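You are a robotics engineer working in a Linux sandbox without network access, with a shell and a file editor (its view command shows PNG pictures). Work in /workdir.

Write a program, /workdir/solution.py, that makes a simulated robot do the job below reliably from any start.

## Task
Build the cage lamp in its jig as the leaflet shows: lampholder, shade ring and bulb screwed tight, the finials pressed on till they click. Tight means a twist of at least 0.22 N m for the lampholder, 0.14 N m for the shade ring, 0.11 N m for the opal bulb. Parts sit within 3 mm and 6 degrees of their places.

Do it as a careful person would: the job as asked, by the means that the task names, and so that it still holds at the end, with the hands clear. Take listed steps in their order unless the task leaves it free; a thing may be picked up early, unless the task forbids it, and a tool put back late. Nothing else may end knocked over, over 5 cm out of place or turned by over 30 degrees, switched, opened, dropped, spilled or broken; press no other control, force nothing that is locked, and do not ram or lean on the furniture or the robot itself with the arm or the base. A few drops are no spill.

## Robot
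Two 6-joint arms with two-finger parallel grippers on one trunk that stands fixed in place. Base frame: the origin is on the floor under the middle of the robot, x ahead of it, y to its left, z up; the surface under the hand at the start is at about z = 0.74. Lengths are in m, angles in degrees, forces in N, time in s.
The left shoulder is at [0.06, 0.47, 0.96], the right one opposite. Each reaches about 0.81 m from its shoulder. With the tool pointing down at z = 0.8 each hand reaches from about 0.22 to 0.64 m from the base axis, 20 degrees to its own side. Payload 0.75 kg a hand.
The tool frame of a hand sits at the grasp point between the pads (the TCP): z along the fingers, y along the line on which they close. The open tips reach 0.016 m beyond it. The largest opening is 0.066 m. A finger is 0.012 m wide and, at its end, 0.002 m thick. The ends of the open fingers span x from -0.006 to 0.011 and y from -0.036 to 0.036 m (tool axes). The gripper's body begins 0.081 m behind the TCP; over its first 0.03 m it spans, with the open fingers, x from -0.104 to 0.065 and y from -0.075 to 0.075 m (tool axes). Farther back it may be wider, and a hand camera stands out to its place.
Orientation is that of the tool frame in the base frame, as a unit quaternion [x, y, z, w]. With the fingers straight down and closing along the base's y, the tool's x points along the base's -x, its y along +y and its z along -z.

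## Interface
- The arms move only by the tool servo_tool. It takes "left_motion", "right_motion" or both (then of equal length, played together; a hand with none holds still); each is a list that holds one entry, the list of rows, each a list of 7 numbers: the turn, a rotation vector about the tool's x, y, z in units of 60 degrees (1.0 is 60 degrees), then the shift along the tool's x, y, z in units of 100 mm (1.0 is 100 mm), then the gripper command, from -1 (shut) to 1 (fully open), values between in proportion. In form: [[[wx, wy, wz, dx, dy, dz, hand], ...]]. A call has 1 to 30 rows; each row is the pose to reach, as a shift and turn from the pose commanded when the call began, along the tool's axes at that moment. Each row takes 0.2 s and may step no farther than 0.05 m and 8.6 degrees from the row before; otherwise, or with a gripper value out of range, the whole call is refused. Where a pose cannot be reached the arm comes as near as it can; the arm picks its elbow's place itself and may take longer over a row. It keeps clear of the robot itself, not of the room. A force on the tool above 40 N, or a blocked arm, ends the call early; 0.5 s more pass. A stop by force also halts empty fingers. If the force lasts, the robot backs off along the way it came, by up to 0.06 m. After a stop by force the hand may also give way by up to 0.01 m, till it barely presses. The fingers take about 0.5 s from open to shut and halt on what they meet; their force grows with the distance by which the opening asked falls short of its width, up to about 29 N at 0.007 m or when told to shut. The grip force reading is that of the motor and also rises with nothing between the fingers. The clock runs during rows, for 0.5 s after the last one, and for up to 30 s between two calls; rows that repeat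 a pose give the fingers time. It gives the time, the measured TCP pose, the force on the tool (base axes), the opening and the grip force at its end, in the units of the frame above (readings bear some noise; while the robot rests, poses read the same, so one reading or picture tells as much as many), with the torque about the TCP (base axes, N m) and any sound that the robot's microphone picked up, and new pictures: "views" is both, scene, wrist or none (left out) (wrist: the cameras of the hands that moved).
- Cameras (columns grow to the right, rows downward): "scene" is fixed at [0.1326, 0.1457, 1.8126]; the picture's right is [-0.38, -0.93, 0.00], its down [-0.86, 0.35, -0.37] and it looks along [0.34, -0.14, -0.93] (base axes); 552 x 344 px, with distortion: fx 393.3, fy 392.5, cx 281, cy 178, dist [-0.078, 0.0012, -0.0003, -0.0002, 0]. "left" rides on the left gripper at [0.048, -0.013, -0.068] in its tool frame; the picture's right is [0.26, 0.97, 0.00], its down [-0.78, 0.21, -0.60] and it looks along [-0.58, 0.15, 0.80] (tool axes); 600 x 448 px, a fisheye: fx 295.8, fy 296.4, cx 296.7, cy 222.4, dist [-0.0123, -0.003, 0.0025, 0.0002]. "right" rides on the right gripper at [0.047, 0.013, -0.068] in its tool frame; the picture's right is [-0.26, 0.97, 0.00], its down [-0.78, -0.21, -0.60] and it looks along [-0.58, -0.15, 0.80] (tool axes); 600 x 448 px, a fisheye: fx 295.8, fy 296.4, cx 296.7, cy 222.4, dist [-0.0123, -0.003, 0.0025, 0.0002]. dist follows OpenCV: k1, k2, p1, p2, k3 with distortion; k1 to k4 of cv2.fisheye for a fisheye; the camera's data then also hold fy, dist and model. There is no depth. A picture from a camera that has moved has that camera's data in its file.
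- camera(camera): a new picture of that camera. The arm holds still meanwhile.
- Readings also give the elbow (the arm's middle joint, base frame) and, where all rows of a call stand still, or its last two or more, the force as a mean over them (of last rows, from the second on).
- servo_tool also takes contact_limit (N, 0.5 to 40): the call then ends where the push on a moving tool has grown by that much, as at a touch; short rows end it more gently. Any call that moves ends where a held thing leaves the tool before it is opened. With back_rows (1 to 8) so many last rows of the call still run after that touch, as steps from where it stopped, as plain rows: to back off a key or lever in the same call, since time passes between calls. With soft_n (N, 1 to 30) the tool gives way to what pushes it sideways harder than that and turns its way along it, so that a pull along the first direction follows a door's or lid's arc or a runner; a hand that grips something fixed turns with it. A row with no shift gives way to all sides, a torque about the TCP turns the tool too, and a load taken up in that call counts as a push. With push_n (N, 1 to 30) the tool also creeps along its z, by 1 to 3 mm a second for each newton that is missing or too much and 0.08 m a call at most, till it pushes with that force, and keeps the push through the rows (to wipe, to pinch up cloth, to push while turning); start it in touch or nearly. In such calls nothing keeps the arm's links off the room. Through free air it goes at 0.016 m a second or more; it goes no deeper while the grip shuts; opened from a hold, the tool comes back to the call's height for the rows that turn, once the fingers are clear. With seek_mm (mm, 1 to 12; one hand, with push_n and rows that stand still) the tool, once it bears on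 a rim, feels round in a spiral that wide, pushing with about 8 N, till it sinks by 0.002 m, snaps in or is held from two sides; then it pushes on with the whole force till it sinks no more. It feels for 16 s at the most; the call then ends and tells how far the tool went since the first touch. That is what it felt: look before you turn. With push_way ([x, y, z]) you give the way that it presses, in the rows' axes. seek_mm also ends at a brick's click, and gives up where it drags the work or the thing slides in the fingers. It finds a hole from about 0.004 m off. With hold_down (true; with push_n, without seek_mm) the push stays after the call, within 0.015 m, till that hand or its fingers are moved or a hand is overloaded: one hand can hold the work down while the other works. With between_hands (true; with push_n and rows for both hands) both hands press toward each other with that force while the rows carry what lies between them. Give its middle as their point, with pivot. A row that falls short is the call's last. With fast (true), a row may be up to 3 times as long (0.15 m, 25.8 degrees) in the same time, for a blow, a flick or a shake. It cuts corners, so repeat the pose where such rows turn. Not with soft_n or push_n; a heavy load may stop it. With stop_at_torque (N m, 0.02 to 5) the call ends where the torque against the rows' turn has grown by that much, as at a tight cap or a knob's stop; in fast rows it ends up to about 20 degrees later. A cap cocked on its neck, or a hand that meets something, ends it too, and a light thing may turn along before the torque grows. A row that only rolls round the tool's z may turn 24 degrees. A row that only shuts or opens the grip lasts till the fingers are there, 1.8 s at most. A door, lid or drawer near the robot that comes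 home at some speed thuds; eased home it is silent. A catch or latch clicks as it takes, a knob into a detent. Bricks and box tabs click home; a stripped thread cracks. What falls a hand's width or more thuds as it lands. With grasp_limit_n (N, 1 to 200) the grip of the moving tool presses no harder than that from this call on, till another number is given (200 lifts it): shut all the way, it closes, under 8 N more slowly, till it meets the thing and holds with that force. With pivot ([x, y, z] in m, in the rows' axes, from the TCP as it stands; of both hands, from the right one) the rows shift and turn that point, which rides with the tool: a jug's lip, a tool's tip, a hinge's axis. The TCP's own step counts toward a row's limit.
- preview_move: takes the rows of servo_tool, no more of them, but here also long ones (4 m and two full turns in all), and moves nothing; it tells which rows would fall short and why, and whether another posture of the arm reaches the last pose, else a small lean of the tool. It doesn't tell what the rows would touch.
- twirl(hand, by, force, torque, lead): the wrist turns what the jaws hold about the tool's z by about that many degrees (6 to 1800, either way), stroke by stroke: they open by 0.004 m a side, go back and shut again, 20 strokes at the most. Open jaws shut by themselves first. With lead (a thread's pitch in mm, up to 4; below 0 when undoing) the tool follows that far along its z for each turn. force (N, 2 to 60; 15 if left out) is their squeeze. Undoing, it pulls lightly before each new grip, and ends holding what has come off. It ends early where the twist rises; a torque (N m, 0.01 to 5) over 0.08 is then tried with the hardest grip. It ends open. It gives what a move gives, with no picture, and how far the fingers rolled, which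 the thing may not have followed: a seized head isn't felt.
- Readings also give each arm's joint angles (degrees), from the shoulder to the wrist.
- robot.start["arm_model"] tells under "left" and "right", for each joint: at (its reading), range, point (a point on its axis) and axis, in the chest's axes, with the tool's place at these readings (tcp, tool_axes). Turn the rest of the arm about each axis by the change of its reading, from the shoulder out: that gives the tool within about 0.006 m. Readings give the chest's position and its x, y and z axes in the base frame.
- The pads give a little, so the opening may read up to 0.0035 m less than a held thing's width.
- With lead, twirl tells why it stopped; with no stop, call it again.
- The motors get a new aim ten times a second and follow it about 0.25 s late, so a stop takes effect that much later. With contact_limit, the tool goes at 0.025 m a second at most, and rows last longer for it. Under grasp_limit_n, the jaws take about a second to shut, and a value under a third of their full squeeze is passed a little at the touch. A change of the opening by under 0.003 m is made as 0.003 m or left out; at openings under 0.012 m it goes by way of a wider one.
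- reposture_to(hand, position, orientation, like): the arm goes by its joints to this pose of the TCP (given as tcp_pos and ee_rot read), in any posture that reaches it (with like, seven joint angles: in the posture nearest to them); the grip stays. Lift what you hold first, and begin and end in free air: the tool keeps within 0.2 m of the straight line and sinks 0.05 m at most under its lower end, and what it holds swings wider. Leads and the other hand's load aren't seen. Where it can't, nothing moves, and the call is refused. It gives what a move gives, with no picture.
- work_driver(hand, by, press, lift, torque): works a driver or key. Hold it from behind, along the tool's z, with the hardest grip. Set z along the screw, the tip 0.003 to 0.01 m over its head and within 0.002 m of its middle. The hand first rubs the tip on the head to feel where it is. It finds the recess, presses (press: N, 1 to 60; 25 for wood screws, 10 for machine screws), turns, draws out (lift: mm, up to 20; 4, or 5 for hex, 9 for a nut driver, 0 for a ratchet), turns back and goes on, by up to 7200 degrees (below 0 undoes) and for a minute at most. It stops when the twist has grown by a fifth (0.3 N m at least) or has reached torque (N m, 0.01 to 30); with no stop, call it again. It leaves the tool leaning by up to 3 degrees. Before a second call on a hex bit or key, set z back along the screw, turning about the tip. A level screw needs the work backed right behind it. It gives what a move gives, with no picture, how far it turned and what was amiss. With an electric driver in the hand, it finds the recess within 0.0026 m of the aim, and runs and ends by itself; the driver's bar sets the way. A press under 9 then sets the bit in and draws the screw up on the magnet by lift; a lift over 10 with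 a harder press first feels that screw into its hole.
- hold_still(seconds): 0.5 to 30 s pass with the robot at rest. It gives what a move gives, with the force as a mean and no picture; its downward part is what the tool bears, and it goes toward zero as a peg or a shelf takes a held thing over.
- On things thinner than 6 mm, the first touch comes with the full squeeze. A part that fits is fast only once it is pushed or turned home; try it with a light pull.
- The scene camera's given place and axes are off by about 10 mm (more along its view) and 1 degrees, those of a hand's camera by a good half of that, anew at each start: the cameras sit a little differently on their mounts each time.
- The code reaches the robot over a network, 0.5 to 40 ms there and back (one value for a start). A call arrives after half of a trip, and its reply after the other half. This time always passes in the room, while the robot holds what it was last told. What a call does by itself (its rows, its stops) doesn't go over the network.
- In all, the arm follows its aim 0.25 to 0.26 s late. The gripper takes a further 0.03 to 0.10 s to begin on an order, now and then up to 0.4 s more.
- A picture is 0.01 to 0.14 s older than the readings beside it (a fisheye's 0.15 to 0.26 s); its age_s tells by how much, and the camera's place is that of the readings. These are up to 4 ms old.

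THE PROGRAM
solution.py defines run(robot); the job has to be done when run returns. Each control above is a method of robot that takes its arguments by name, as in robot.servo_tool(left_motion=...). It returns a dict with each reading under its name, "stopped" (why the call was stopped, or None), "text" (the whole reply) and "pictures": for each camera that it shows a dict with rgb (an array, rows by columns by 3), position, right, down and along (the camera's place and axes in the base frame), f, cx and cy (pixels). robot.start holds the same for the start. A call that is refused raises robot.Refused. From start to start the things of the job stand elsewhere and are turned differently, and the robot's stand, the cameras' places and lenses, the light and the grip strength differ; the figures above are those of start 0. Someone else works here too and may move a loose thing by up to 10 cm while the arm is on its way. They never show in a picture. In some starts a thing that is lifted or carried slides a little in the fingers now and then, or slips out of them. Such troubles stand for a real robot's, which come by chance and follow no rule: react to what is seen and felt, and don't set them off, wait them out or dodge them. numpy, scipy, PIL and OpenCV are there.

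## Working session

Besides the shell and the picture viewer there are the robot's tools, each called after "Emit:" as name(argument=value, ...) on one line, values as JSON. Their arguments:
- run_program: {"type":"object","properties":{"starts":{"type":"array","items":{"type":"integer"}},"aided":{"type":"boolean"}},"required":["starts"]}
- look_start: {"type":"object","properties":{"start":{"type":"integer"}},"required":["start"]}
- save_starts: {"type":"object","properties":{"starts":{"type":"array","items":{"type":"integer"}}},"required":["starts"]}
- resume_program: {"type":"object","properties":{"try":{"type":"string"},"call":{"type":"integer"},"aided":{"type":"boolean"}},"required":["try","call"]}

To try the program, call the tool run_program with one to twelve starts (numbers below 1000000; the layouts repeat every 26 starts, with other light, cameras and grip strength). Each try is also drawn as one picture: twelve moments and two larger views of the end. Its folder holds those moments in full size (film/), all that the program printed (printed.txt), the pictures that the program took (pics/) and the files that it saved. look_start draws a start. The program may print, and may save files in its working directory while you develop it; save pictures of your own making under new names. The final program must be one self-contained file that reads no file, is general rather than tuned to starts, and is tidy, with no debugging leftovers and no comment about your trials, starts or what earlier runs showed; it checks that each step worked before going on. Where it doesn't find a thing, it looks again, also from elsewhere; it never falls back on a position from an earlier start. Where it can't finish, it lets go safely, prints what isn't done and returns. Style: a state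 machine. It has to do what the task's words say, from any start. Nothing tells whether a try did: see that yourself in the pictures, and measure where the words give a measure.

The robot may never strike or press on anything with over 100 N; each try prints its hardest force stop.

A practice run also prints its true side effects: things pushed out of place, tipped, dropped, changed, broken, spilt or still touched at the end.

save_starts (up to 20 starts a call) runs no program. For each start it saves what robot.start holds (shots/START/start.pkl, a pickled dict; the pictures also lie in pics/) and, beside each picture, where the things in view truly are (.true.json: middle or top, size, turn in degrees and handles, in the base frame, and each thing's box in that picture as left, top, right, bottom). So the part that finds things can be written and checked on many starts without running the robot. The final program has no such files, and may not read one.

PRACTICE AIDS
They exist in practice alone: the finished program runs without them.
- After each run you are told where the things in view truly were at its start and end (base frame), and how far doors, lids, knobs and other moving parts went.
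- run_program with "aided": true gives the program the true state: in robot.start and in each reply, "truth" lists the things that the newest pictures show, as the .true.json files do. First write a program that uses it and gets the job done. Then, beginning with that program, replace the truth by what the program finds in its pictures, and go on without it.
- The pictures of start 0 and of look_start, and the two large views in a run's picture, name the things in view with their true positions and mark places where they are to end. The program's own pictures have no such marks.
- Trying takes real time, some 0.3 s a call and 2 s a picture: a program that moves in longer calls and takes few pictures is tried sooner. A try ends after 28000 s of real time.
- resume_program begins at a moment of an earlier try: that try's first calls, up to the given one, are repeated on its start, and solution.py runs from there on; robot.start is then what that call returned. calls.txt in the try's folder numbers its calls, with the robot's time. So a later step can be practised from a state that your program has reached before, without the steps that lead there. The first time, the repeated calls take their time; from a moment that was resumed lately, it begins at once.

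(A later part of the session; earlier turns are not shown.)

```bash
cd /workdir && cat exp/rec.py
```

```text
# ---- dev recorder (not part of the final program)
import re as _re, pickle as _pk, os as _os, glob as _gl, json as _js, time as _tm, traceback as _tb
np.set_printoptions(linewidth=200, suppress=True, precision=2)
_R = dict(state='', n=0, last=0, t=0.0, robot=None, job=None, reply=None, fits=0, index=[], log=None, truth=None)
class _Pickler(_pk.Pickler):
    def persistent_id(s, o):
        if isinstance(o, type) and globals().get(o.__name__) is o: return ('c', o.__name__)
        if o is _R['robot'] and o is not None: return ('r',)
class _Unpickler(_pk.Unpickler):
    def persistent_load(s, p): return globals()[p[1]] if p[0] == 'c' else _R['robot']
def _dump(o, f):
    with open(f, 'wb') as h: _Pickler(h, 4).dump(o)
def _load(f):
    with open(f, 'rb') as h: return _Unpickler(h).load()
View.__getstate__ = lambda s: {k: v for k, v in s.__dict__.items() if k not in ('rgb', 'free', 'tint')}
def _vset(s, d): s.__dict__.update(d); s.rgb = np.asarray(s.picture['rgb'], np.float32)
View.__setstate__ = _vset
def _log(*a):
    if _R['log']: print(*a, file=_R['log'], flush=True)
def _f(v, k=1, d=1): return '[' + ' '.join('%.*f' % (d, x * k) for x in np.ravel(v)) + ']'
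def _rel(job, arm):
    if not job.carries: return ''
    c = job.carry
    if c.arm is not arm: return ''
    try:
        t = (inverse(c.goal) @ arm.load.place) if arm.load else inverse(c.thing.place @ c.hold) @ arm.tool
        if arm.load: return 'seat' + _f(arm.load.place[:3, 3] - c.goal[:3, 3], 1e3) + _f(np.degrees(c.goal[:3, :3] @ rotvec(t[:3, :3])))
        return 'hold' + _f(t[:3, 3], 1e3) + _f(np.degrees(rotvec(t[:3, :3])))
    except Exception as e: return repr(e)
class _Robot:
    def __init__(s, r): s.r = r; s.start = r.start; s.Refused = r.Refused
    def __getattr__(s, name):
        f = getattr(s.r, name)
        def call(**k):
            r = f(**k); _R['n'] += 1
            if 'time_s' in r: _R.update(last=_R['n'], t=r['time_s'], reply=r)
            if r.get('truth'): _R['truth'] = r['truth']
            _R['pending'] = (name, k, r)
            if name == 'camera': _log('  %d camera %s' % (_R['n'], k.get('camera')))
            return r
        return call
_call0 = Cell.call
def _call(s, name, **k):
    r = _call0(s, name, **k)
    sides = [a for a in s.arms if a.side + '_motion' in k or k.get('hand') == a.side]
    extra = ' '.join(l for l in r['text'].splitlines() if not l.startswith(('left_', 'right_', 'chest', 'time')))
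    for a in sides or s.arms:
        _log('  %d %.1fs %s %s%s %s %s w%.1f F%s T%s %s %s' % (_R['n'], r['time_s'], name[:5], a.side[0], len(k[a.side + '_motion'][0]) if a.side + '_motion' in k else '',
             ''.join('%s=%s ' % (x, y) for x, y in k.items() if x not in ('left_motion', 'right_motion', 'hand', 'position', 'orientation', 'like')), _rel(_R['job'], a), a.width * 1e3, _f(a.force, 1, 0), _f(a.torque, 1, 2), r['stopped'] or '', _re.sub(r"\w+ joints allow a turn[^]]*]", "", extra)[:300]))
    job = _R['job']
    if job.carries and job.carry.thing.name in _R['cfg'].get('extra', ()) and _R['state'] in ('insert', 'press', 'probe', 'lower') and name == 'servo_tool':
        arms = [job.carry.arm.other] + [job.carry.arm] * (job.carry.thing.name == 'hoop')
        _dump(dict(cell=s, carry=job.carry, views=[s.look(a) for a in arms]), 'fit/%04d_x.pkl' % _R['last'])
    return r
Cell.call = _call
_measure0 = Cell.measure
def _measure(s, guesses, views, *a, **k):
    fit = _measure0(s, guesses, views, *a, **k); _R['fits'] += 1
    name = 'fit/%04d_%d_%s.pkl' % (_R['n'], _R['fits'], guesses[0].things[0].name.replace(' ', ''))
    if len(views) < 8: _dump(dict(cell=s, guesses=[(t, g.ways) for g in guesses for t in g.things], groups=guesses, views=views, places=[fit.places[t] for g in guesses for t in g.things], drifts=fit.drifts, truth=_R['truth']), name)
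    _log('  FIT', name[4:-4], len(views), ' | '.join(' '.join('%s %.2f/%d' % (t.name, fit.support[t], fit.seen[t]) for t in g.things) + (' d%s%s' % (_f(fit.places[g.things[0]][:3, 3] - g.things[0].place[:3, 3], 1e3), _f(np.degrees(rotvec(g.move[:3, :3])))) if g.ways.size else '')
         for g in guesses), 'drift', _f(fit.drifts, 1e3))
    return fit
Cell.measure = _measure
_SKIPPED = ('lampholder', 'sleeve', 'shade ring', 'bulb')
for _n in _SKIPPED: SHAPES['x' + _n] = SHAPES[_n]
def _probe(cell):
    open('/workdir/probe.pkl', 'w').close(); out = []; chance = np.random.default_rng(0)
    while len(out) < 260:
        arm = cell.arms[len(out) % 2]; g = SIDES[arm.side]
        a = pose([.40, -g * chance.uniform(-.2, .3), chance.choice([.76, .8, .9, 1.0, 1.1, 1.2])], tool_axes(chance.uniform(-np.pi, np.pi), chance.uniform(-.7, .9)))
        b = shifted(a, [-.36, 0, 0]); q = backward(arm.side, np.array([between(a, b, x) for x in np.linspace(0, 1, 6)]))
        if not np.isfinite(arm.strain(q)).all() or np.ptp(q, axis=0).max() > 1.5: continue
        o = inverse(forward(arm.side, arm.aim))
        rows = [np.r_[rotvec((o @ t)[:3, :3]) / rad(60), (o @ t)[:3, 3] / .1, 1].tolist() for t in [between(a, b, x) for x in np.linspace(0, 1, 25)]]
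        try: text = cell.robot.r.preview_move(**{arm.side + '_motion': [rows]})['text']
        except Exception as e: text = repr(e)
        out.append((arm.side, a, b, text))
    _pk.dump(out, open('/workdir/probe.pkl', 'wb'))
_step0 = Job.step
def _step(s, state):
    what = s.carry.thing.name if s.carries else ''
    name = 'ck/%04d_%02d_%s.pkl' % (_R['last'], len(_R['index']) % 100, state.__name__)
    _dump((s, state.__name__), name)
    r = _R['reply']; _R['index'].append((_os.path.abspath(name), state.__name__, _R['last'], _R['t'], np.r_[r['left_tcp_pos'], r['right_tcp_pos'], r['left_width'], r['right_width']]))
    _pk.dump(_R['index'], open('ck/index.pkl', 'wb'))
    _log('%s %s (call %d, %.0fs, cpu %.0f) wall %s' % (state.__name__.upper(), what, _R['last'], _R['t'], _tm.process_time(), _os.popen('date +%T').read().strip())); _R['state'] = state.__name__
    if _R['cfg'].get('skip') and state.__name__ == 'choose' and len(s.cell.fitted) == 4:
        for n in _SKIPPED:
            for t in s.cell.named(n): t.name = 'x' + n
            seat = seats_for(n, s.cell.fitted)[0]; t = Thing(n, seat.place); t.seat = seat
            if n == 'lampholder':
                for a in s.cell.arms: s.cell.go_alone(a, posture(a.side, *PARK))
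            s.cell.things.append(t)
    if state.__name__ == 'tidy' and _R['cfg'].get('probe') and not _os.path.exists('/workdir/probe.pkl'): _probe(s.cell)
    stop = _R['cfg'].get('stop')
    if stop and state.__name__ == stop[0] and (len(stop) < 2 or what == stop[1]) and (len(stop) < 3 or sum(t.name == what and t.seat is not None for t in s.cell.things) >= stop[2]): return None
    nxt = _step0(s, state)
    if state.__name__ in ('choose', 'tidy') and s.carries and nxt and nxt.__name__ == 'fetch':
        _log('  PLAN', ' + '.join('%s %s cost %.1f lean %d>%d' % (k.thing.name, k.arm.side, k.cost, np.degrees(np.arccos(-.99999*(k.thing.place @ k.hold)[2, 2])), np.degrees(np.arccos(-.99999*(k.goal @ k.hold)[2, 2]))) for k in s.carries))
    return nxt
Job.step = _step
_learn0 = Arm.arrive
def _learn(s, goal):
    with open('learn.pkl', 'ab') as h: _pk.dump((s.side, s.load.name if s.load else '', goal, s.q, s.middle, _R['n']), h)
    _learn0(s, goal)
Arm.arrive = _learn
_stock0 = Cell.take_stock
def _stock(s, views, *a, **k):
    _dump(dict(cell=s, views=views), 'survey%d.pkl' % _R['n']); _stock0(s, views, *a, **k)
    _log('  STOCK', ' '.join('%s%s' % (t.name, _f(t.middle, 1e3, 0)) for t in s.things))
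Cell.take_stock = _stock
_setback0 = Setback.__init__
def _setback(s, *a): _setback0(s, *a); _log('  SETBACK', *a)
Setback.__init__ = _setback
def run(robot):
    for d in ('ck', 'fit'): _os.makedirs(d, exist_ok=True)
    r = _R['robot'] = _Robot(robot); _R['log'] = open('log.txt', 'w'); _R['reply'] = st = robot.start
    _R['cfg'] = cfg = _js.load(open('/workdir/cfg.json'))
    if cfg.get('skip'): globals()['STEM'] = ('cord grip', 'hub')
    try:
        if st['time_s'] > 0.5:
            now = np.r_[st['left_tcp_pos'], st['right_tcp_pos'], st['left_width'], st['right_width']]
            rows = [row for f in sorted(_gl.glob('/workdir/runs/*/ck/index.pkl')) if cfg.get('try', '') in f for row in _pk.load(open(f, 'rb')) if row[1] in cfg.get('state', row[1])]
            row = min(rows, key=lambda row: round(norm(row[4] - now) * 1e3 + abs(row[3] - st['time_s']) * 0.1, 2))
            print('resume', row[0], row[3], st['time_s'], norm(row[4] - now)); _R.update(n=row[2], last=row[2], t=st['time_s'])
            job, state = _load(row[0]); _R['job'] = job
            for a in job.cell.arms: a.read(st)
            for k, v in Job(None, job.cell).__dict__.items(): job.__dict__.setdefault(k, v)
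            job.run(getattr(job, cfg.get('enter', state)))
        else:
            job = _R['job'] = Job(r); job.run(job.survey)
    except Exception:
        _log(_tb.format_exc()); print(_tb.format_exc()[-700:])
    print('ended at call', _R['n'], 'time %.0f' % _R['t'], 'fitted', sum(t.seat is not None for t in _R['job'].cell.things))
```

```bash
cd /workdir && cat src/a_head.py src/e_arm.py
```

```text
"""Builds the cage lamp in its jig, as a state machine for the two-armed robot."""
from collections import Counter, namedtuple
from contextlib import suppress
from copy import copy
from functools import cache, cached_property
from itertools import product

import cv2
import numpy as np
from scipy.spatial import cKDTree
from scipy.spatial.distance import cdist
from scipy.spatial.transform import Rotation

TABLE = 0.74
UP = np.array([0.0, 0.0, 1.0])
SIDES = {"left": -1.0, "right": 1.0}
CHANCE = np.random.default_rng(0)
rad = np.radians
norm = np.linalg.norm


class Setback(Exception):
    """A step did not come out as it should."""


class Stopped(Setback):
    """A move ended before its last row."""


class Lost(Setback):
    """A part is not where it was thought to be."""


# ---------------------------------------------------------------- geometry

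def unit(v):
    return v / np.maximum(norm(v, axis=-1, keepdims=True), 1e-12)


def wrap(angle, period=2 * np.pi):
    return (angle + period / 2) % period - period / 2


def rot(axis, angle):
    """Rotation matrices about the x (0), y (1) or z (2) axis, for one angle or many."""
    angle = np.asarray(angle, float)
    i, j = (axis + 1) % 3, (axis + 2) % 3
    m = np.zeros(angle.shape + (3, 3))
    m[..., axis, axis] = 1
    m[..., i, i] = m[..., j, j] = np.cos(angle)
    m[..., j, i] = np.sin(angle)
    m[..., i, j] = -m[..., j, i]
    return m


def turn(rotvec):
    return Rotation.from_rotvec(rotvec).as_matrix()


def rotvec(matrix):
    return Rotation.from_matrix(matrix).as_rotvec()


def pose(place=(0, 0, 0), axes=np.eye(3)):
    """The matrices of one pose or many."""
    t = np.zeros(np.broadcast_shapes(np.shape(place)[:-1], axes.shape[:-2]) + (4, 4))
    t[..., :3, :3], t[..., :3, 3], t[..., 3, 3] = axes, place, 1
    return t


def inverse(t):
    return pose(-t[:3, :3].T @ t[:3, 3], t[:3, :3].T)


def apply(t, points):
    return np.asarray(points, float) @ t[:3, :3].T + t[:3, 3]


def shifted(t, by):
    return pose(t[..., :3, 3] + by, t[..., :3, :3])


def raised(t, height):
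    return shifted(t, UP * height)


def backed(t, by):
    return shifted(t, -by * t[..., :3, 2])


def turned(t, vector, about):
    """The pose t after a turn by a rotation vector about a point."""
    r = turn(vector)
    return pose(about + r @ (t[:3, 3] - about), r @ t[:3, :3])


def between(a, b, share):
    return pose(a[:3, 3] + share * (b[:3, 3] - a[:3, 3]),
                turn(share * rotvec(b[:3, :3] @ a[:3, :3].T)) @ a[:3, :3])


def apart(a, b):
    """Distance and angle between two poses."""
    return norm(a[:3, 3] - b[:3, 3]), norm(rotvec(a[:3, :3] @ b[:3, :3].T))


def heading(v):
    return np.arctan2(v[1], v[0])


def polar(radius, angle, z=0.0):
    radius, angle, z = np.broadcast_arrays(radius, angle, z)
    return np.stack([radius * np.cos(angle), radius * np.sin(angle), z], -1)


def tool_axes(yaw, lean=0.0, roll=0.0):
    """Fingers down and leaning toward yaw, the way that the hand's camera faces."""
    return rot(2, yaw) @ rot(1, -lean) @ np.diag([-1.0, 1.0, -1.0]) @ rot(2, roll)


# -------------------------------------------------------------- kinematics

UPPER_ARM = np.array([0.05955, 0.0, 0.3])
FOREARM = 0.3
HAND = 0.2


def shoulder(side):
    return np.array([0.06, -0.47 * SIDES[side], 0.96])


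def chain(side, q):
    """Elbow, wrist, TCP and tool axes for joint angles q (one set or many)."""
    s, q = SIDES[side], np.asarray(q)
    r = rot(2, s * q[..., 0]) @ rot(1, q[..., 1])
    elbow = shoulder(side) + r @ UPPER_ARM
    r = r @ rot(1, q[..., 2])
    wrist = elbow + FOREARM * r[..., 2]
    r = r @ rot(2, s * q[..., 3]) @ rot(1, q[..., 4]) @ rot(2, s * q[..., 5])
    return elbow, wrist, wrist + HAND * r[..., 2], r


def forward(side, q):
    return pose(*chain(side, q)[2:])


def backward(side, t):
    """Joint angles for tool poses t, elbow up and wrist bent down; NaN beyond reach."""
    s = SIDES[side]
    w = t[..., :3, 3] - HAND * t[..., :3, 2] - shoulder(side)
    upper, crank = norm(UPPER_ARM), np.arctan2(UPPER_ARM[0], UPPER_ARM[2])
    cos = ((w * w).sum(-1) - upper ** 2 - FOREARM ** 2) / (2 * upper * FOREARM)
    bend = np.arccos(np.where(np.abs(cos) <= 1, cos, np.nan))
    swing = np.arctan2(w[..., 1], w[..., 0])
    rise = (np.arctan2(np.hypot(w[..., 0], w[..., 1]), w[..., 2])
            - np.arctan2(FOREARM * np.sin(bend), upper + FOREARM * cos))
    m = np.swapaxes(rot(2, swing) @ rot(1, rise + bend), -1, -2) @ t[..., :3, :3]
    return np.stack([s * swing, rise - crank, bend + crank,
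                     s * np.arctan2(m[..., 1, 2], m[..., 0, 2]),
                     np.arccos(np.clip(m[..., 2, 2], -1, 1)),
                     s * np.arctan2(m[..., 2, 1], -m[..., 2, 0])], -1)


# -------------------------------------------------------------------- arms

LOWEST, HIGHEST = rad([-150, -95, 30, -165, 9, -168]), rad([150, 69.6, 165, 165, 117, 168])
LEVERS = np.array([0.6, 0.6, 0.45, 0.15, 0.25, 0.12])
OPEN, STAND_OFF = 0.066, 0.05


def jacobian(side, q):
    """How the TCP's shift and turn follow from the joints."""
    place, axes = chain(side, q + 1e-6 * np.vstack([np.zeros(6), np.eye(6)]))[2:]
    return np.hstack([place[1:] - place[0], rotvec(axes[1:] @ axes[0].T)]).T / 1e-6


def travel(a, b):
    return norm((a - b) * LEVERS, axis=-1)


def opening_for(width):
    return OPEN if width > 0.045 else width + 0.018


class Arm:
    """Moves one arm. Each joint sticks until its aim leads it by the edge of a friction band,
    so aims are set ahead by that edge while it moves and in the band's middle at rest."""

    STIFFNESS = np.array([43.0, 220.0, 227.0, 60.0, 37.0, 10.0])
    BAND = rad([0.16, 0.72, 0.38, 0.22, 0.25, 0.2])
    ASTRAY = rad([1.3, 2.3, 1.6, 2, 2, 2])

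    def __init__(self, cell, side):
        self.cell, self.side = cell, side
        self.linkage = Linkage(side)
        self.middle = rad([0, -1.05, -0.42, 0, 0, 0])
        self.opening, self.load, self.grip, self.held = OPEN, None, None, None
        self.q = self.aim = self.width = self.force = self.torque = None
        self.troubles = []

    @property
    def tool(self):
        return self.linkage.tool(self.q)

    @property
    def other(self):
        return next(arm for arm in self.cell.arms if arm is not self)

    @property
    def emptied(self):
        """Whether the load has slipped out of the fingers."""
        return bool(self.load) and self.width < 0.4 * self.held

    def spheres(self, q=None, opening=None, loaded=True):
        """The arm, its hand and its load as spheres, in one posture or many."""
        q, link = self.q if q is None else q, self.linkage
        hand = hand_balls(max(self.opening, self.width) if opening is None else opening)
        if self.load and loaded:
            hand = np.vstack([hand, placed(self.grip, self.load.shape.coarse)])
        elbow, wrist, tcp, axes = chain(self.side, q + link.errors[:6])
        shares = np.linspace(0, 1, 8)[:, None]
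        centres = np.concatenate([shoulder(self.side) + shares[3:] * (elbow - shoulder(self.side))[..., None, :],
                                  elbow[..., None, :] + shares * (wrist - elbow)[..., None, :],
                                  tcp[..., None, :] + hand[:, :3] @ np.swapaxes(axes, -1, -2)], -2)
        radii = np.r_[np.full(13, 0.045), hand[:, 3]]
        return np.concatenate([apply(link.foot(), centres), np.broadcast_to(radii[:, None], centres.shape[:-1] + (1,))], -1)

    def strain(self, q):
        """How awkward postures are: infinite out of range, and higher near those that have led to trouble."""
        excess = np.stack([(q[..., 1] - rad(60)) / rad(8), (rad(60) - q[..., 2]) / rad(22), (rad(35) - q[..., 4]) / rad(20)])
        cost = ((np.maximum(excess, 0) ** 2).sum(0) + (q[..., 3] / rad(110)) ** 2 + (q[..., 5] / rad(150)) ** 4
                + sum(1.5 * np.exp(-(travel(q, trouble) / 0.08) ** 2) for trouble in self.troubles))
        return np.where(((q > LOWEST) & (q < HIGHEST)).all(-1), cost, np.inf)

    def joints(self, tools):
        path = self.linkage.joints(np.array(tools))
        if not np.isfinite(path).all():
            raise Setback(f"the {self.side} arm cannot reach a pose")
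        return path

    def before(self, tools, share=1.0):
        """Poses in front of grips: drawn back along the fingers, or partly upward where that would straighten the wrist."""
        straight = (self.linkage.joints(backed(tools, STAND_OFF))[..., 4] < rad(16)) & (np.abs(tools[..., 2, 1]) < 0.2)
        return np.where(straight[..., None, None], raised(backed(tools, 0.015 * share), 0.04 * share), backed(tools, STAND_OFF * share))

    def read(self, reply):
        self.q = backward(self.side, told_pose(reply, self.side))
        self.width = reply[self.side + "_width"]
        self.force, self.torque = (np.array(reply[self.side + key]) for key in ("_ft_force", "_torque"))
        if self.load:
            self.load.place = self.tool @ self.grip

    def led(self, q, steps=0.0):
        """The aims for postures that are reached by the given steps of the joints."""
        burden = rad([0, 0.8, 0, 0, 0, 0]) * np.clip(np.sin(q[..., 1:2]) - 0.33, -0.3, None)
        return q + self.middle - burden + (self.BAND + burden) * np.clip(steps / rad(0.01), -1, 1)

    def take_aim(self):
        """Puts the commanded pose, which no reading tells, at a known place."""
        self.aim = self.led(np.clip(self.q, LOWEST, HIGHEST))
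        t = forward(self.side, self.aim)
        with suppress(self.cell.robot.Refused):
            self.cell.call("reposture_to", hand=self.side, position=t[:3, 3].tolist(),
                           orientation=Rotation.from_matrix(t[:3, :3]).as_quat().tolist(),
                           like=np.insert(np.degrees(self.aim), 2, 0).tolist())

    def halt(self, reason):
        self.take_aim()
        raise Stopped(f"the {self.side} arm {reason}")

    def play(self, aims, **options):
        """Runs through joint aims, one a row."""
        steps = []
        for before, aim in zip([self.aim] + list(aims), aims):
            far, wide = apart(forward(self.side, before), forward(self.side, aim))
            count = int(max(far / 0.047, wide / rad(8.2))) + 1
            steps += list(np.linspace(before, aim, count + 1)[1:])
        for part in np.array_split(np.array(steps), -(-len(steps) // 30)):
            origin = inverse(forward(self.side, self.aim))
            moves = [origin @ forward(self.side, aim) for aim in part]
            rows = [np.r_[rotvec(t[:3, :3]) / rad(60), t[:3, 3] / 0.1, 2 * self.opening / OPEN - 1].tolist() for t in moves]
            reply = self.cell.call("servo_tool", **{self.side + "_motion": [rows]}, **options)
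            self.aim = part[-1]
            if self.emptied:
                self.halt(f"lost the {self.load.name}")
            if reply["stopped"]:
                self.halt(reply["stopped"])
            if "out of reach" in reply["text"]:
                self.troubles.append(self.q)
                self.halt("fell short of a pose")

    def aims_along(self, path, pace):
        """Aims that lead the arm along a path of joint angles at up to pace metres a row."""
        length = np.r_[0, np.cumsum(norm(np.diff(path, axis=0) * [0.55, 0.55, 0.4, 0.25, 0.3, 0.25], axis=1))]
        shares = np.linspace(0, 1, int(1.2 * length[-1] / pace) + 2)
        shares -= 0.5 * np.sin(2 * np.pi * shares) / (2 * np.pi)
        points = np.array([np.interp(shares * length[-1], length, column) for column in np.transpose(path)]).T
        aims = list(self.led(points[1:], np.diff(points, axis=0)))
        return aims + aims[-1:] * 2

    def follow(self, path, pace):
        self.play(self.aims_along(np.vstack([self.q, path]), pace) + [self.led(path[-1])])

    def slide(self, target, pace=0.015):
        """Moves the tool in a straight line. Joints that are nearly right already are left at rest."""
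        far, wide = apart(self.tool, target)
        shares = np.linspace(0, 1, int(far / 0.01 + wide / 0.1) + 2)[1:]
        path = self.joints([between(self.tool, target, share) for share in shares])
        self.follow(np.where(np.abs(path - self.q).max(0) * LEVERS < 0.0008, self.q, path), pace)

    def arrive(self, goal):
        """Checks a move through free air, and shifts the bands' middles by a part of what it fell short."""
        if (np.abs(goal - self.q) > self.ASTRAY).any():
            self.halt("did not get to its goal")
        self.middle = self.middle + np.clip(goal - self.q, -self.BAND, self.BAND) * [0.05, 0.3, 0.2, 0.05, 0.1, 0.05]

    def settle(self, target, point, beside, above):
        """Moves the tool to a pose through free air, until a point that rides with it is that near to its place."""
        for _ in range(4):
            off = apply(self.tool @ inverse(target), point) - point
            if norm(off[:2]) < beside and abs(off[2]) < above and apart(self.tool, target)[1] < rad(1):
                break
            self.slide(target)
            self.arrive(self.joints(target))

    def move_fingers(self, opening):
        self.opening = opening
        for _ in range(2):
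            with suppress(Stopped):
                return self.play([self.aim], grasp_limit_n=200)

    def take(self, thing, grip):
        self.load, self.grip, self.held = thing, grip, self.width
        thing.place = self.tool @ grip

    def slack(self):
        """The ways that the load may have swung or slid between the pads."""
        axes = self.tool[:3, :3]
        return np.hstack([swings(self.load, self.tool[:3, 3], axes, (3, 2, 1.5) if self.load.name == "hoop" else (1.2, 3.5, 1.5)),
                          np.vstack([axes * (0.002, 0.0015, 0.002), np.zeros((3, 3))])])

    def let_go(self, width):
        """Opens the fingers from a thing of that width and draws them back."""
        self.load = None
        self.move_fingers(opening_for(width))
        self.slide(self.before(self.tool), 0.02)

    def push(self, force):
        """How far the aims have to lie beyond a posture for the tool to bear down with a force."""
        return -force * jacobian(self.side, self.q)[2] / self.STIFFNESS

    def bear(self, tools, force, **options):
        """Leads the tool through poses, one a row, while it bears down with a force."""
        path = self.joints(tools)
        self.play(self.led(path, np.diff(np.vstack([self.q, path]), axis=0)) + self.push(force), **options)

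    def press(self, tool, point, force, wiggle):
        """Bears down with a force beyond the shoulder's friction, wiggles by some degrees about a point, and eases off."""
        circle = [turned(tool, polar(rad(wiggle), angle), point) for angle in np.linspace(0, 7, 4 + 2 * wiggle)]
        shares = np.r_[0.3, 0.6, 0.8, np.ones(len(circle)), 0.6, 0.3, 0][:, None]
        self.play(self.led(self.joints([tool] * 3 + circle + [tool] * 3), shares * np.eye(6)[1]) + shares * self.push(force))

    def stab(self, tool, point, way, tilt):
        """Lifts the load off a rim, tips it about a point of it so that its edge toward way dips, sets it
        down a little short, pushes it on along way and rights it."""
        tipped = turned(tool, tilt * np.cross(UP, way), point)
        off = self.joints(raised(self.tool, 0.003 + max((tipped - self.tool)[2, 3], 0)))
        path = self.joints([shifted(t, height * UP + slide * way) for t, height, slide in (
            (tipped, 0.004, -0.0015), (tipped, -0.0015, -0.0015), (tipped, -0.005, 0.001), (tool, -0.006, 0))])
        self.play(self.aims_along([self.q, off, path[0]], 0.007) + self.aims_along(path, 0.004) + [self.led(path[-1])])

    def rock(self, tool, point, way, stroke, tilt):
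        """Tips the load about a point so that its edge toward way dips, draws it along way from
        stroke[0] to stroke[1] until that edge meets a wall, and rights it there."""
        def at(slide, share, height=0.0):
            return shifted(turned(tool, share * tilt * np.cross(UP, way), point), slide * way + height * UP)

        self.slide(at(stroke[0], 1, 0.003), 0.01)
        self.bear([at(stroke[0], 1, 0.001), at(stroke[0], 1)] + [at(slide, 1) for slide in np.linspace(*stroke, 7)]
                  + [at(stroke[1], share) for share in (0.7, 0.4, 0.1, -0.2, -0.2)]
                  + [at(stroke[1] * share, 0, -0.001) for share in (0.6, 0.3, 0)], 3.5)
```

```bash
cd /workdir && cat src/i_carry.py
```

```text
# ------------------------------------------------------------------ carries

HOVER, LIFT = 0.012, 0.035


def level(millimetres, yaw=0.0, radius=0.0):
    return pose(polar(radius / 1000, yaw, millimetres / 1000), rot(2, yaw))


# The leaflet's steps: the part, the thing that takes it, its poses on that thing (far ones first), and the heights
# over such a pose at which it has to get past a rim.
ASSEMBLY = {
    "cord grip": ("jig", [level(12)], (21,)),
    "collar": ("cord grip", [level(30)], (68, 55)),
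    "hub": ("cord grip", [level(46)], (52, 39)),
    "lampholder": ("cord grip", [level(86)], (12,)),
    "sleeve": ("lampholder", [level(-14)], (70,)),
    "shade ring": ("lampholder", [level(36)], (20,)),
    "bulb": ("lampholder", [level(30)], (26,)),
    "rib": ("hub", [level(26, rad(yaw), 40) for yaw in (30, -30, 90, -90, 150, -150)], (21.4,)),
    "hoop": ("hub", [level(195.2, rad(30))], (14,)),
    "finial": ("rib", [level(175.3, 0, 35.7)], (9.2,)),
}
KIT = Counter({name: 6 if name in ("rib", "finial") else 1 for name in ASSEMBLY})
PEGS, LIGHT = ("cord grip", "bulb", "rib"), ("rib", "hoop", "finial")
PIN = np.array([0.0357, 0, 0.1845])

# The twist given to each thread lies well over what counts as tight, and under that of the thread below it.
Thread = namedtuple("Thread", "twist turns travel")
THREADS = {"lampholder": Thread(0.65, 4.05, 0.006), "shade ring": Thread(0.35, 3.25, 0.0065), "bulb": Thread(0.28, 3, 0.011)}


class Seat:
    """A place for a part: on a base, or with none on the table or in the air."""

    def __init__(self, offset, base=None, rims=(0,)):
        self.offset, self.base, self.rims = offset, base, np.array(rims) / 1000
        self.entry = self.rims[0]

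    @property
    def place(self):
        return self.base.place @ self.offset if self.base else self.offset

    @property
    def axis(self):
        return self.base.place[:3, 2] if self.base else UP


def seats_for(name, fitted):
    """The seats for a kind of part on the things fitted so far that are still empty, far ones first."""
    base_name, offsets, rims = ASSEMBLY[name]
    bases = sorted((thing for thing in fitted if thing.name == base_name), key=lambda thing: -thing.middle[0])
    return [Seat(offset, base, rims) for base in bases for offset in offsets
            if not any(t.seat and t.seat.base is base and np.array_equal(t.seat.offset, offset) for t in fitted)]


def finished_lamp(jig):
    things = [jig]
    for name in ASSEMBLY:
        things += [Thing(name, seat.place) for seat in seats_for(name, things)]
    return things[1:]


class Carry:
    """An arm takes a thing with a copy of one style of grip and leaves it at a seat with another copy."""

    def __init__(self, cost, arm, thing, grips, style, take, seat, leave):
        self.cost, self.arm, self.thing, self.seat = cost, arm, thing, seat
        self.hold, self.width = grips.poses[style, take], grips.widths[style]
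        self.turn, self.doubt = grips.turns[leave] @ inverse(grips.turns[take]), np.zeros(3)

    @property
    def goal(self):
        return self.seat.place @ self.turn

    @property
    def slant(self):
        """How far the hoop's eyes lie over and under its middle."""
        return 0.076 * norm(np.cross(self.thing.place[:3, 2], self.seat.axis)) if self.thing.name == "hoop" else 0

    @property
    def height(self):
        """How far the thing is over its seat; of the hoop, its highest eye."""
        return (self.thing.place - self.goal)[:3, 3] @ self.seat.axis + self.slant

    @property
    def offset(self):
        """How far the thing is beside its seat."""
        return norm((self.thing.place - self.goal)[:2, 3])

    @property
    def at_seat(self):
        """Whether the thing is on its way down to a seat on the lamp."""
        return bool(self.seat.base) and self.offset < 0.02 and self.height > -0.02

    def tool(self, height):
        """The pose of the tool at which its load is a height over its seat."""
        return shifted(self.goal @ inverse(self.arm.grip), height * self.seat.axis)

    def mouth(self, rim):
        """Where the thing's lower end meets a rim."""
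        return apply(self.goal, (rim + self.thing.shape.bottom) * UP)

    def meetings(self, ribs):
        """The things that take the thing, each with the point where they meet."""
        return {rib: apply(rib.place, PIN) for rib in ribs} or {self.seat.base: self.mouth(self.seat.entry)}

    def landmarks(self, ribs=()):
        """Points of the thing and of its base that a view should show, most of them near where the two meet."""
        meetings = self.meetings(ribs)
        points = np.vstack([apply(part.place, part.shape.points) for part in (self.thing, *meetings)])
        order = np.argsort(cdist(points, list(meetings.values())).min(1))
        return points[order[np.int32(np.linspace(0, 1, 70, endpoint=False) ** 3 * len(points))]]

    def square_up(self):
        """Takes the thing as held flat between the pads, within which it can only have slid and swung."""
        off = inverse(self.thing.place @ self.hold) @ self.arm.tool
        self.arm.grip = inverse(self.hold @ pose(off[:3, 3] * [1, 0, 1], rot(1, rotvec(off[:3, :3])[1])))
        self.thing.place = self.arm.tool @ self.arm.grip

    def aim_at_pins(self, ribs):
        """Shifts and turns the hoop's goal so that its eyes, which are long outward, fit the pins best."""
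        x, y, _ = apply(inverse(self.goal), [apply(rib.place, PIN) for rib in ribs]).T
        radii, angles = np.hypot(x, y), np.arctan2(y, x)
        slopes = np.vstack([np.c_[-np.sin(angles), np.cos(angles), radii], np.c_[np.cos(angles), np.sin(angles), 0 * radii]])
        x, y, spin = np.linalg.lstsq(slopes, np.r_[wrap(angles, rad(60)) * radii, radii - radii.mean()], rcond=None)[0]
        self.turn = self.turn @ pose((x, y, 0), rot(2, spin))

    def past(self, rim):
        return self.height < rim - 0.003

    def try_rim(self, rim, go, failures):
        """One go at lowering the thing past a rim: straight down at first, then with slanting
        stabs and, where the grip bears it, with rocking. Later goes aim aside, the way that the views leave in doubt."""
        arm, name, mouth = self.arm, self.thing.name, self.mouth(rim)
        aside = (polar(0.0003 * min(failures, 3), 2.4 * go + failures)
                 + (go > 1) * (-1) ** (go + failures) * min(1.3 + failures / 2, 2.3) * self.doubt)
        if go == 0 or go == 2 and name in LIGHT:
            if rim == self.seat.entry:
                arm.settle(shifted(self.tool(rim + 0.009), aside), mouth, 0.0011, 0.004)
            return arm.slide(shifted(self.tool(rim - 0.006), aside), 0.005)
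        outward, sign = heading(mouth - shoulder(arm.side)), 1 if name in PEGS else -1
        twist = 0 if self.thing.round or name in LIGHT else rad((0, 2, -2, -2, 2)[go - 1])
        tool = shifted(turned(self.tool(rim), twist * UP, mouth), aside)
        if go < 3 or name in LIGHT:
            way = polar(1, outward + rad(40) * (-1) ** (go // 2 + failures))
            arm.stab(tool, mouth, way, 0 if name in ("hoop", "finial") else sign * rad(4))
        else:
            stroke = sign * np.array([-0.0025, 0.003 + 0.02 * (mouth[2] - TABLE - 0.033)])
            arm.rock(tool, mouth, polar(1, outward + rad(130 * (go - 3) + 50 * failures)), stroke, rad(4))

    def ease_down(self, step):
        """Lowers the thing toward its seat in steps, for as long as it follows."""
        before = np.inf
        while 0.0015 < self.height < before - 0.004:
            before = self.height
            self.arm.slide(self.tool(max(before - step, -0.0025)), 0.006)

    def sink_to(self, height):
        """Pushes the thing down, and stirs it where it wedges, until it is felt at that height over its seat."""
        for force in (0, 5, 8, 12):
            if force:
                self.arm.bear(shifted(self.tool(self.height - 0.002), polar(0.003, rad(np.arange(0, 720, 40)))), force)
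            self.arm.slide(self.tool(height - 0.004), 0.008)
            if self.height < height + 0.0035:
                return True
        return False

    def withdraw(self):
        """Draws the thing up until it is clear of its seat."""
        for beyond in (0.01, 0.016, 0.028):
            clear = self.height - 2 * self.slant - self.seat.entry
            if clear < 0.005:
                self.arm.slide(shifted(self.arm.tool, (beyond - clear) * self.seat.axis), 0.008)


def strokes(arm, tools, costs):
    """For each copy of a grip, how many clockwise steps to further copies stay possible."""
    postures = arm.linkage.joints(tools)
    onward = np.isfinite(np.roll(costs, 1, 1)) & (np.abs(np.roll(postures, 1, 1) - postures).max(-1) < 1)
    possible = [np.isfinite(costs)] + [np.roll(onward, k, 1) for k in range(costs.shape[1] // 2)]
    return np.cumprod(possible, 0)[1:].sum(0)


def cheapest(plans):
    return min(filter(None, plans), key=lambda carries: carries[0].cost, default=[])


class Carrier:
    """Plans the carries that bring one of some like things to a seat. A held thing starts with the grip that it has.
    A plan is a list of carries, of which the first bears the whole cost, and it is empty if there is no way."""

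    EASY, DETOUR = 2.4, 1.6

    def __init__(self, cell, things):
        self.cell, self.things, self.name, self.grips = cell, things, things[0].name, things[0].grips
        holder = cell.holder
        if holder:
            self.grips = self.grips.including(inverse(holder.grip), holder.held)
            self.takes = {(holder, holder.load): np.full(self.grips.poses.shape[:2], np.inf)}
            self.takes[holder, holder.load][-1, 0] = 0
        else:
            self.takes = {key: costs for thing in things for key, costs in self.take_costs(thing, thing.place).items()}
        self.obstacles = Obstacles(cell.spheres(things if len(things) == 1 else ()))

    def take_costs(self, thing, place):
        obstacles = Obstacles(self.cell.spheres([thing]))
        return {(arm, thing): self.grips.costs_at(arm, place, self.cell.lift_for(thing), obstacles) for arm in self.cell.arms}

    def leave_costs(self, seat):
        leaves = {}
        for arm in self.cell.arms:
            costs = self.grips.costs_at(arm, seat.place, seat.entry + HOVER, self.obstacles)
            if seat.base and self.name in THREADS:
                steps = strokes(arm, seat.place @ self.grips.poses, costs)
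                costs = np.where(steps >= 2, costs + np.clip(2 - steps / 4, 0, 2), np.inf)
            leaves[arm] = costs + 0.8 * (1 + (seat.place @ self.grips.poses)[..., 2, 2])
        return leaves

    def direct(self, takes, seat, leaves):
        plans = []
        for (arm, thing), costs in takes.items():
            totals = costs.min(1) + leaves[arm].min(1)
            style = totals.argmin()
            if np.isfinite(totals[style]):
                plans.append([Carry(totals[style], arm, thing, self.grips, style, costs[style].argmin(),
                                    seat, leaves[arm][style].argmin())])
        return cheapest(plans)

    def aside(self):
        """Plans that leave the thing resting on free spots of the table: upright, if it stands at all."""
        thing, poses = self.things[0], list(rests(self.name))
        poses = poses[:1] if poses[0][2, 2] == 1 else [pose(axes=rot(2, yaw)) @ rest for rest in poses for yaw in SIXTHS]
        clutter = Obstacles(self.cell.spheres([thing]), 0)
        for spot in self.cell.free_spots(min(thing.shape.radius, 0.06))[:15:3]:
            seats = [Seat(spot @ rest) for rest in poses if clutter.gaps(thing.spheres(spot @ rest)).min() > 0.02]
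            plan = cheapest(self.direct(self.takes, seat, self.leave_costs(seat)) for seat in seats)
            if plan:
                yield plan

    def by_table(self, seat, leaves):
        """A carry to a spot on the table from which the thing can be taken in a better way."""
        for first, in self.aside():
            takes = self.take_costs(first.thing, first.goal)
            then = self.direct(takes, seat, leaves) or self.by_hand(takes, seat, leaves)
            if then:
                first.cost += then[0].cost + self.DETOUR
                return [first]
        return []

    def by_hand(self, takes, seat, leaves):
        """Two carries that meet in the air, where one hand takes the thing from the other."""
        grips, shape = self.grips, self.things[0].shape
        axes = Rotation.random(2500, random_state=CHANCE).as_matrix()
        places = pose(CHANCE.normal([0.3, 0, 1.03], [0.06, 0.12, 0.05], (2500, 3)) - axes @ shape.middle, axes)
        obstacles = Obstacles(self.cell.spheres(self.things))

        def postures(arm, style, turn_, at):
            tools = at @ grips.poses[style, turn_]
            return arm.linkage.joints(np.array([tools, backed(tools, STAND_OFF)]))

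        @cache
        def strains(arm, style, turn_):
            return arm.strain(postures(arm, style, turn_, places)).max(0) + 0.15 * (1 - axes[:, 2, 2])

        @cache
        def hand(style, turn_):
            hold, opening = grips.poses[style, turn_], opening_for(grips.widths[style])
            return np.vstack([placed(backed(hold, back), hand_balls(opening)) for back in (0, STAND_OFF / 2, STAND_OFF)])

        def best_styles(costs, most):
            return [(costs[style].min(), style, costs[style].argmin()) for style in np.argsort(costs.min(1))[:most]
                    if np.isfinite(costs[style].min())]

        pairs = [(first + second + (strains(giver, style, take) + strains(giver.other, next_style, turn_)).min(),
                  first + second + self.DETOUR, giver, thing, (style, take), (next_style, turn_), leave)
                 for (giver, thing), costs in takes.items() for first, style, take in best_styles(costs, 240 // len(takes))
                 for second, next_style, leave in best_styles(leaves[giver.other], 50) for turn_ in range(0, len(grips.turns), 3)]
        for least, cost, giver, thing, one, two, leave in sorted(pairs, key=lambda pair: pair[0])[:1500]:
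            if np.isinf(least) or clearance(hand(*one), hand(*two)) < 0.008:
                continue
            costs = strains(giver, *one) + strains(giver.other, *two)
            for k in np.argsort(costs)[:min(6, np.isfinite(costs).sum())]:
                giving, taking = (arm.spheres(postures(arm, *grip, places[k]), OPEN, loaded=False).reshape(-1, 4)
                                  for arm, grip in ((giver, one), (giver.other, two)))
                if (obstacles.gaps(np.vstack([giving, taking, thing.spheres(places[k])]), headroom=3).min() > 0.03
                        and min(clearance(giving, taking[taking[:, 3] > 0.04]), clearance(taking, giving[giving[:, 3] > 0.04])) > 0.02):
                    return [Carry(cost + costs[k] / 2, giver, thing, grips, *one, Seat(places[k]), one[1]),
                            Carry(0, giver.other, thing, grips, *two, seat, leave)]
        return []

    def plan(self, seat):
        leaves = self.leave_costs(seat)
        plan = self.direct(self.takes, seat, leaves)
        if plan and plan[0].cost < self.EASY:
            return plan
        if self.name in PEGS:
            return cheapest([plan, self.by_hand(self.takes, seat, leaves)]) or self.by_table(seat, leaves)
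        return cheapest([plan, self.by_table(seat, leaves)])


class Turner:
    """Turns a part on its thread, stroke by stroke, with the grip that allows the longest strokes."""

    STEP = rad(15)
    FREE, FIRM = 0.1, 0.33  # Twists: of a part that runs free, and of one on which the pads may begin to slip.
    SPRING = 2.6  # The twist that the wrist builds up in one step against a part that stands.

    def __init__(self, cell, thing, seat, turns):
        self.thing, self.seat, self.thread = thing, seat, THREADS[thing.name]
        grips, obstacles, options = thing.grips, Obstacles(cell.spheres([thing])), []
        for arm in cell.arms:
            costs = grips.costs_at(arm, seat.place, 0, obstacles)
            steps = strokes(arm, seat.place @ grips.poses, np.where(costs < 3.5, costs, np.inf))
            merits = np.minimum(steps, 10) - 0.3 * costs - 3 * grips.costs[:, None] - 8 * (1 + grips.poses[..., 2, 2])
            merits[steps < 2] = -np.inf
            best = np.unravel_index(merits.argmax(), merits.shape)
            options.append((merits[best] + (arm.load is thing), arm, grips.poses[best], grips.widths[best[0]], steps[best]))
        _, self.arm, self.hold, self.width, self.steps = max(options, key=lambda option: option[0])
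        self.turns, self.idle, self.twist, self.firm_steps = turns, [0.15], 0.0, 0.0

    @property
    def tight(self):
        return self.twist >= self.thread.twist or self.firm_steps > 1.3

    @property
    def place(self):
        return self.seat.place @ pose(max(1 - self.turns / self.thread.turns, 0) * self.thread.travel * UP)

    def tool(self, step):
        return self.place @ pose(axes=rot(2, -step * self.STEP)) @ self.hold

    def sweep(self, first, last, rows=2):
        return [self.tool(step) for step in np.linspace(first, last, int(rows * abs(last - first)) + 2)[1:]]

    def stroke(self):
        """One clockwise stroke: in one sweep while the part runs free, slowly near its thread's end, then in
        small steps while its twist is measured against the reading of free strokes. Ends open."""
        arm, wanted, step = self.arm, self.thread.twist, 0.0
        arm.move_fingers(0)
        if abs(arm.width - self.width) > 0.007:
            raise Setback(f"the fingers missed the {self.thing.name}")
        if self.twist <= self.FREE:
            near_end = self.turns + self.steps * self.STEP / (2 * np.pi) > self.thread.turns - 0.2
            try:
                arm.bear(self.sweep(0, self.steps, 4 if near_end else 2), 3, stop_at_torque=0.08)
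                step = self.steps
                self.idle.append(arm.torque[2])
            except Stopped:
                off = arm.tool[:3, :3] @ self.tool(0)[:3, :3].T
                step = np.clip(wrap(-heading(off[:, 0]) - 1.5) + 1.5, 0, None) / self.STEP
        while step < self.steps and not self.tight:
            more = max(wanted - self.twist, wanted / 2) / self.SPRING
            step += more
            arm.bear([self.tool(step)], 3)
            self.twist = arm.torque[2] - max(np.median(self.idle), 0.1)
            self.firm_steps += more * (self.twist > self.FIRM)
        self.turns += step * self.STEP / (2 * np.pi)
        arm.move_fingers(opening_for(self.width))
        if not self.tight:
            arm.bear(self.sweep(step, 0), 0)
```

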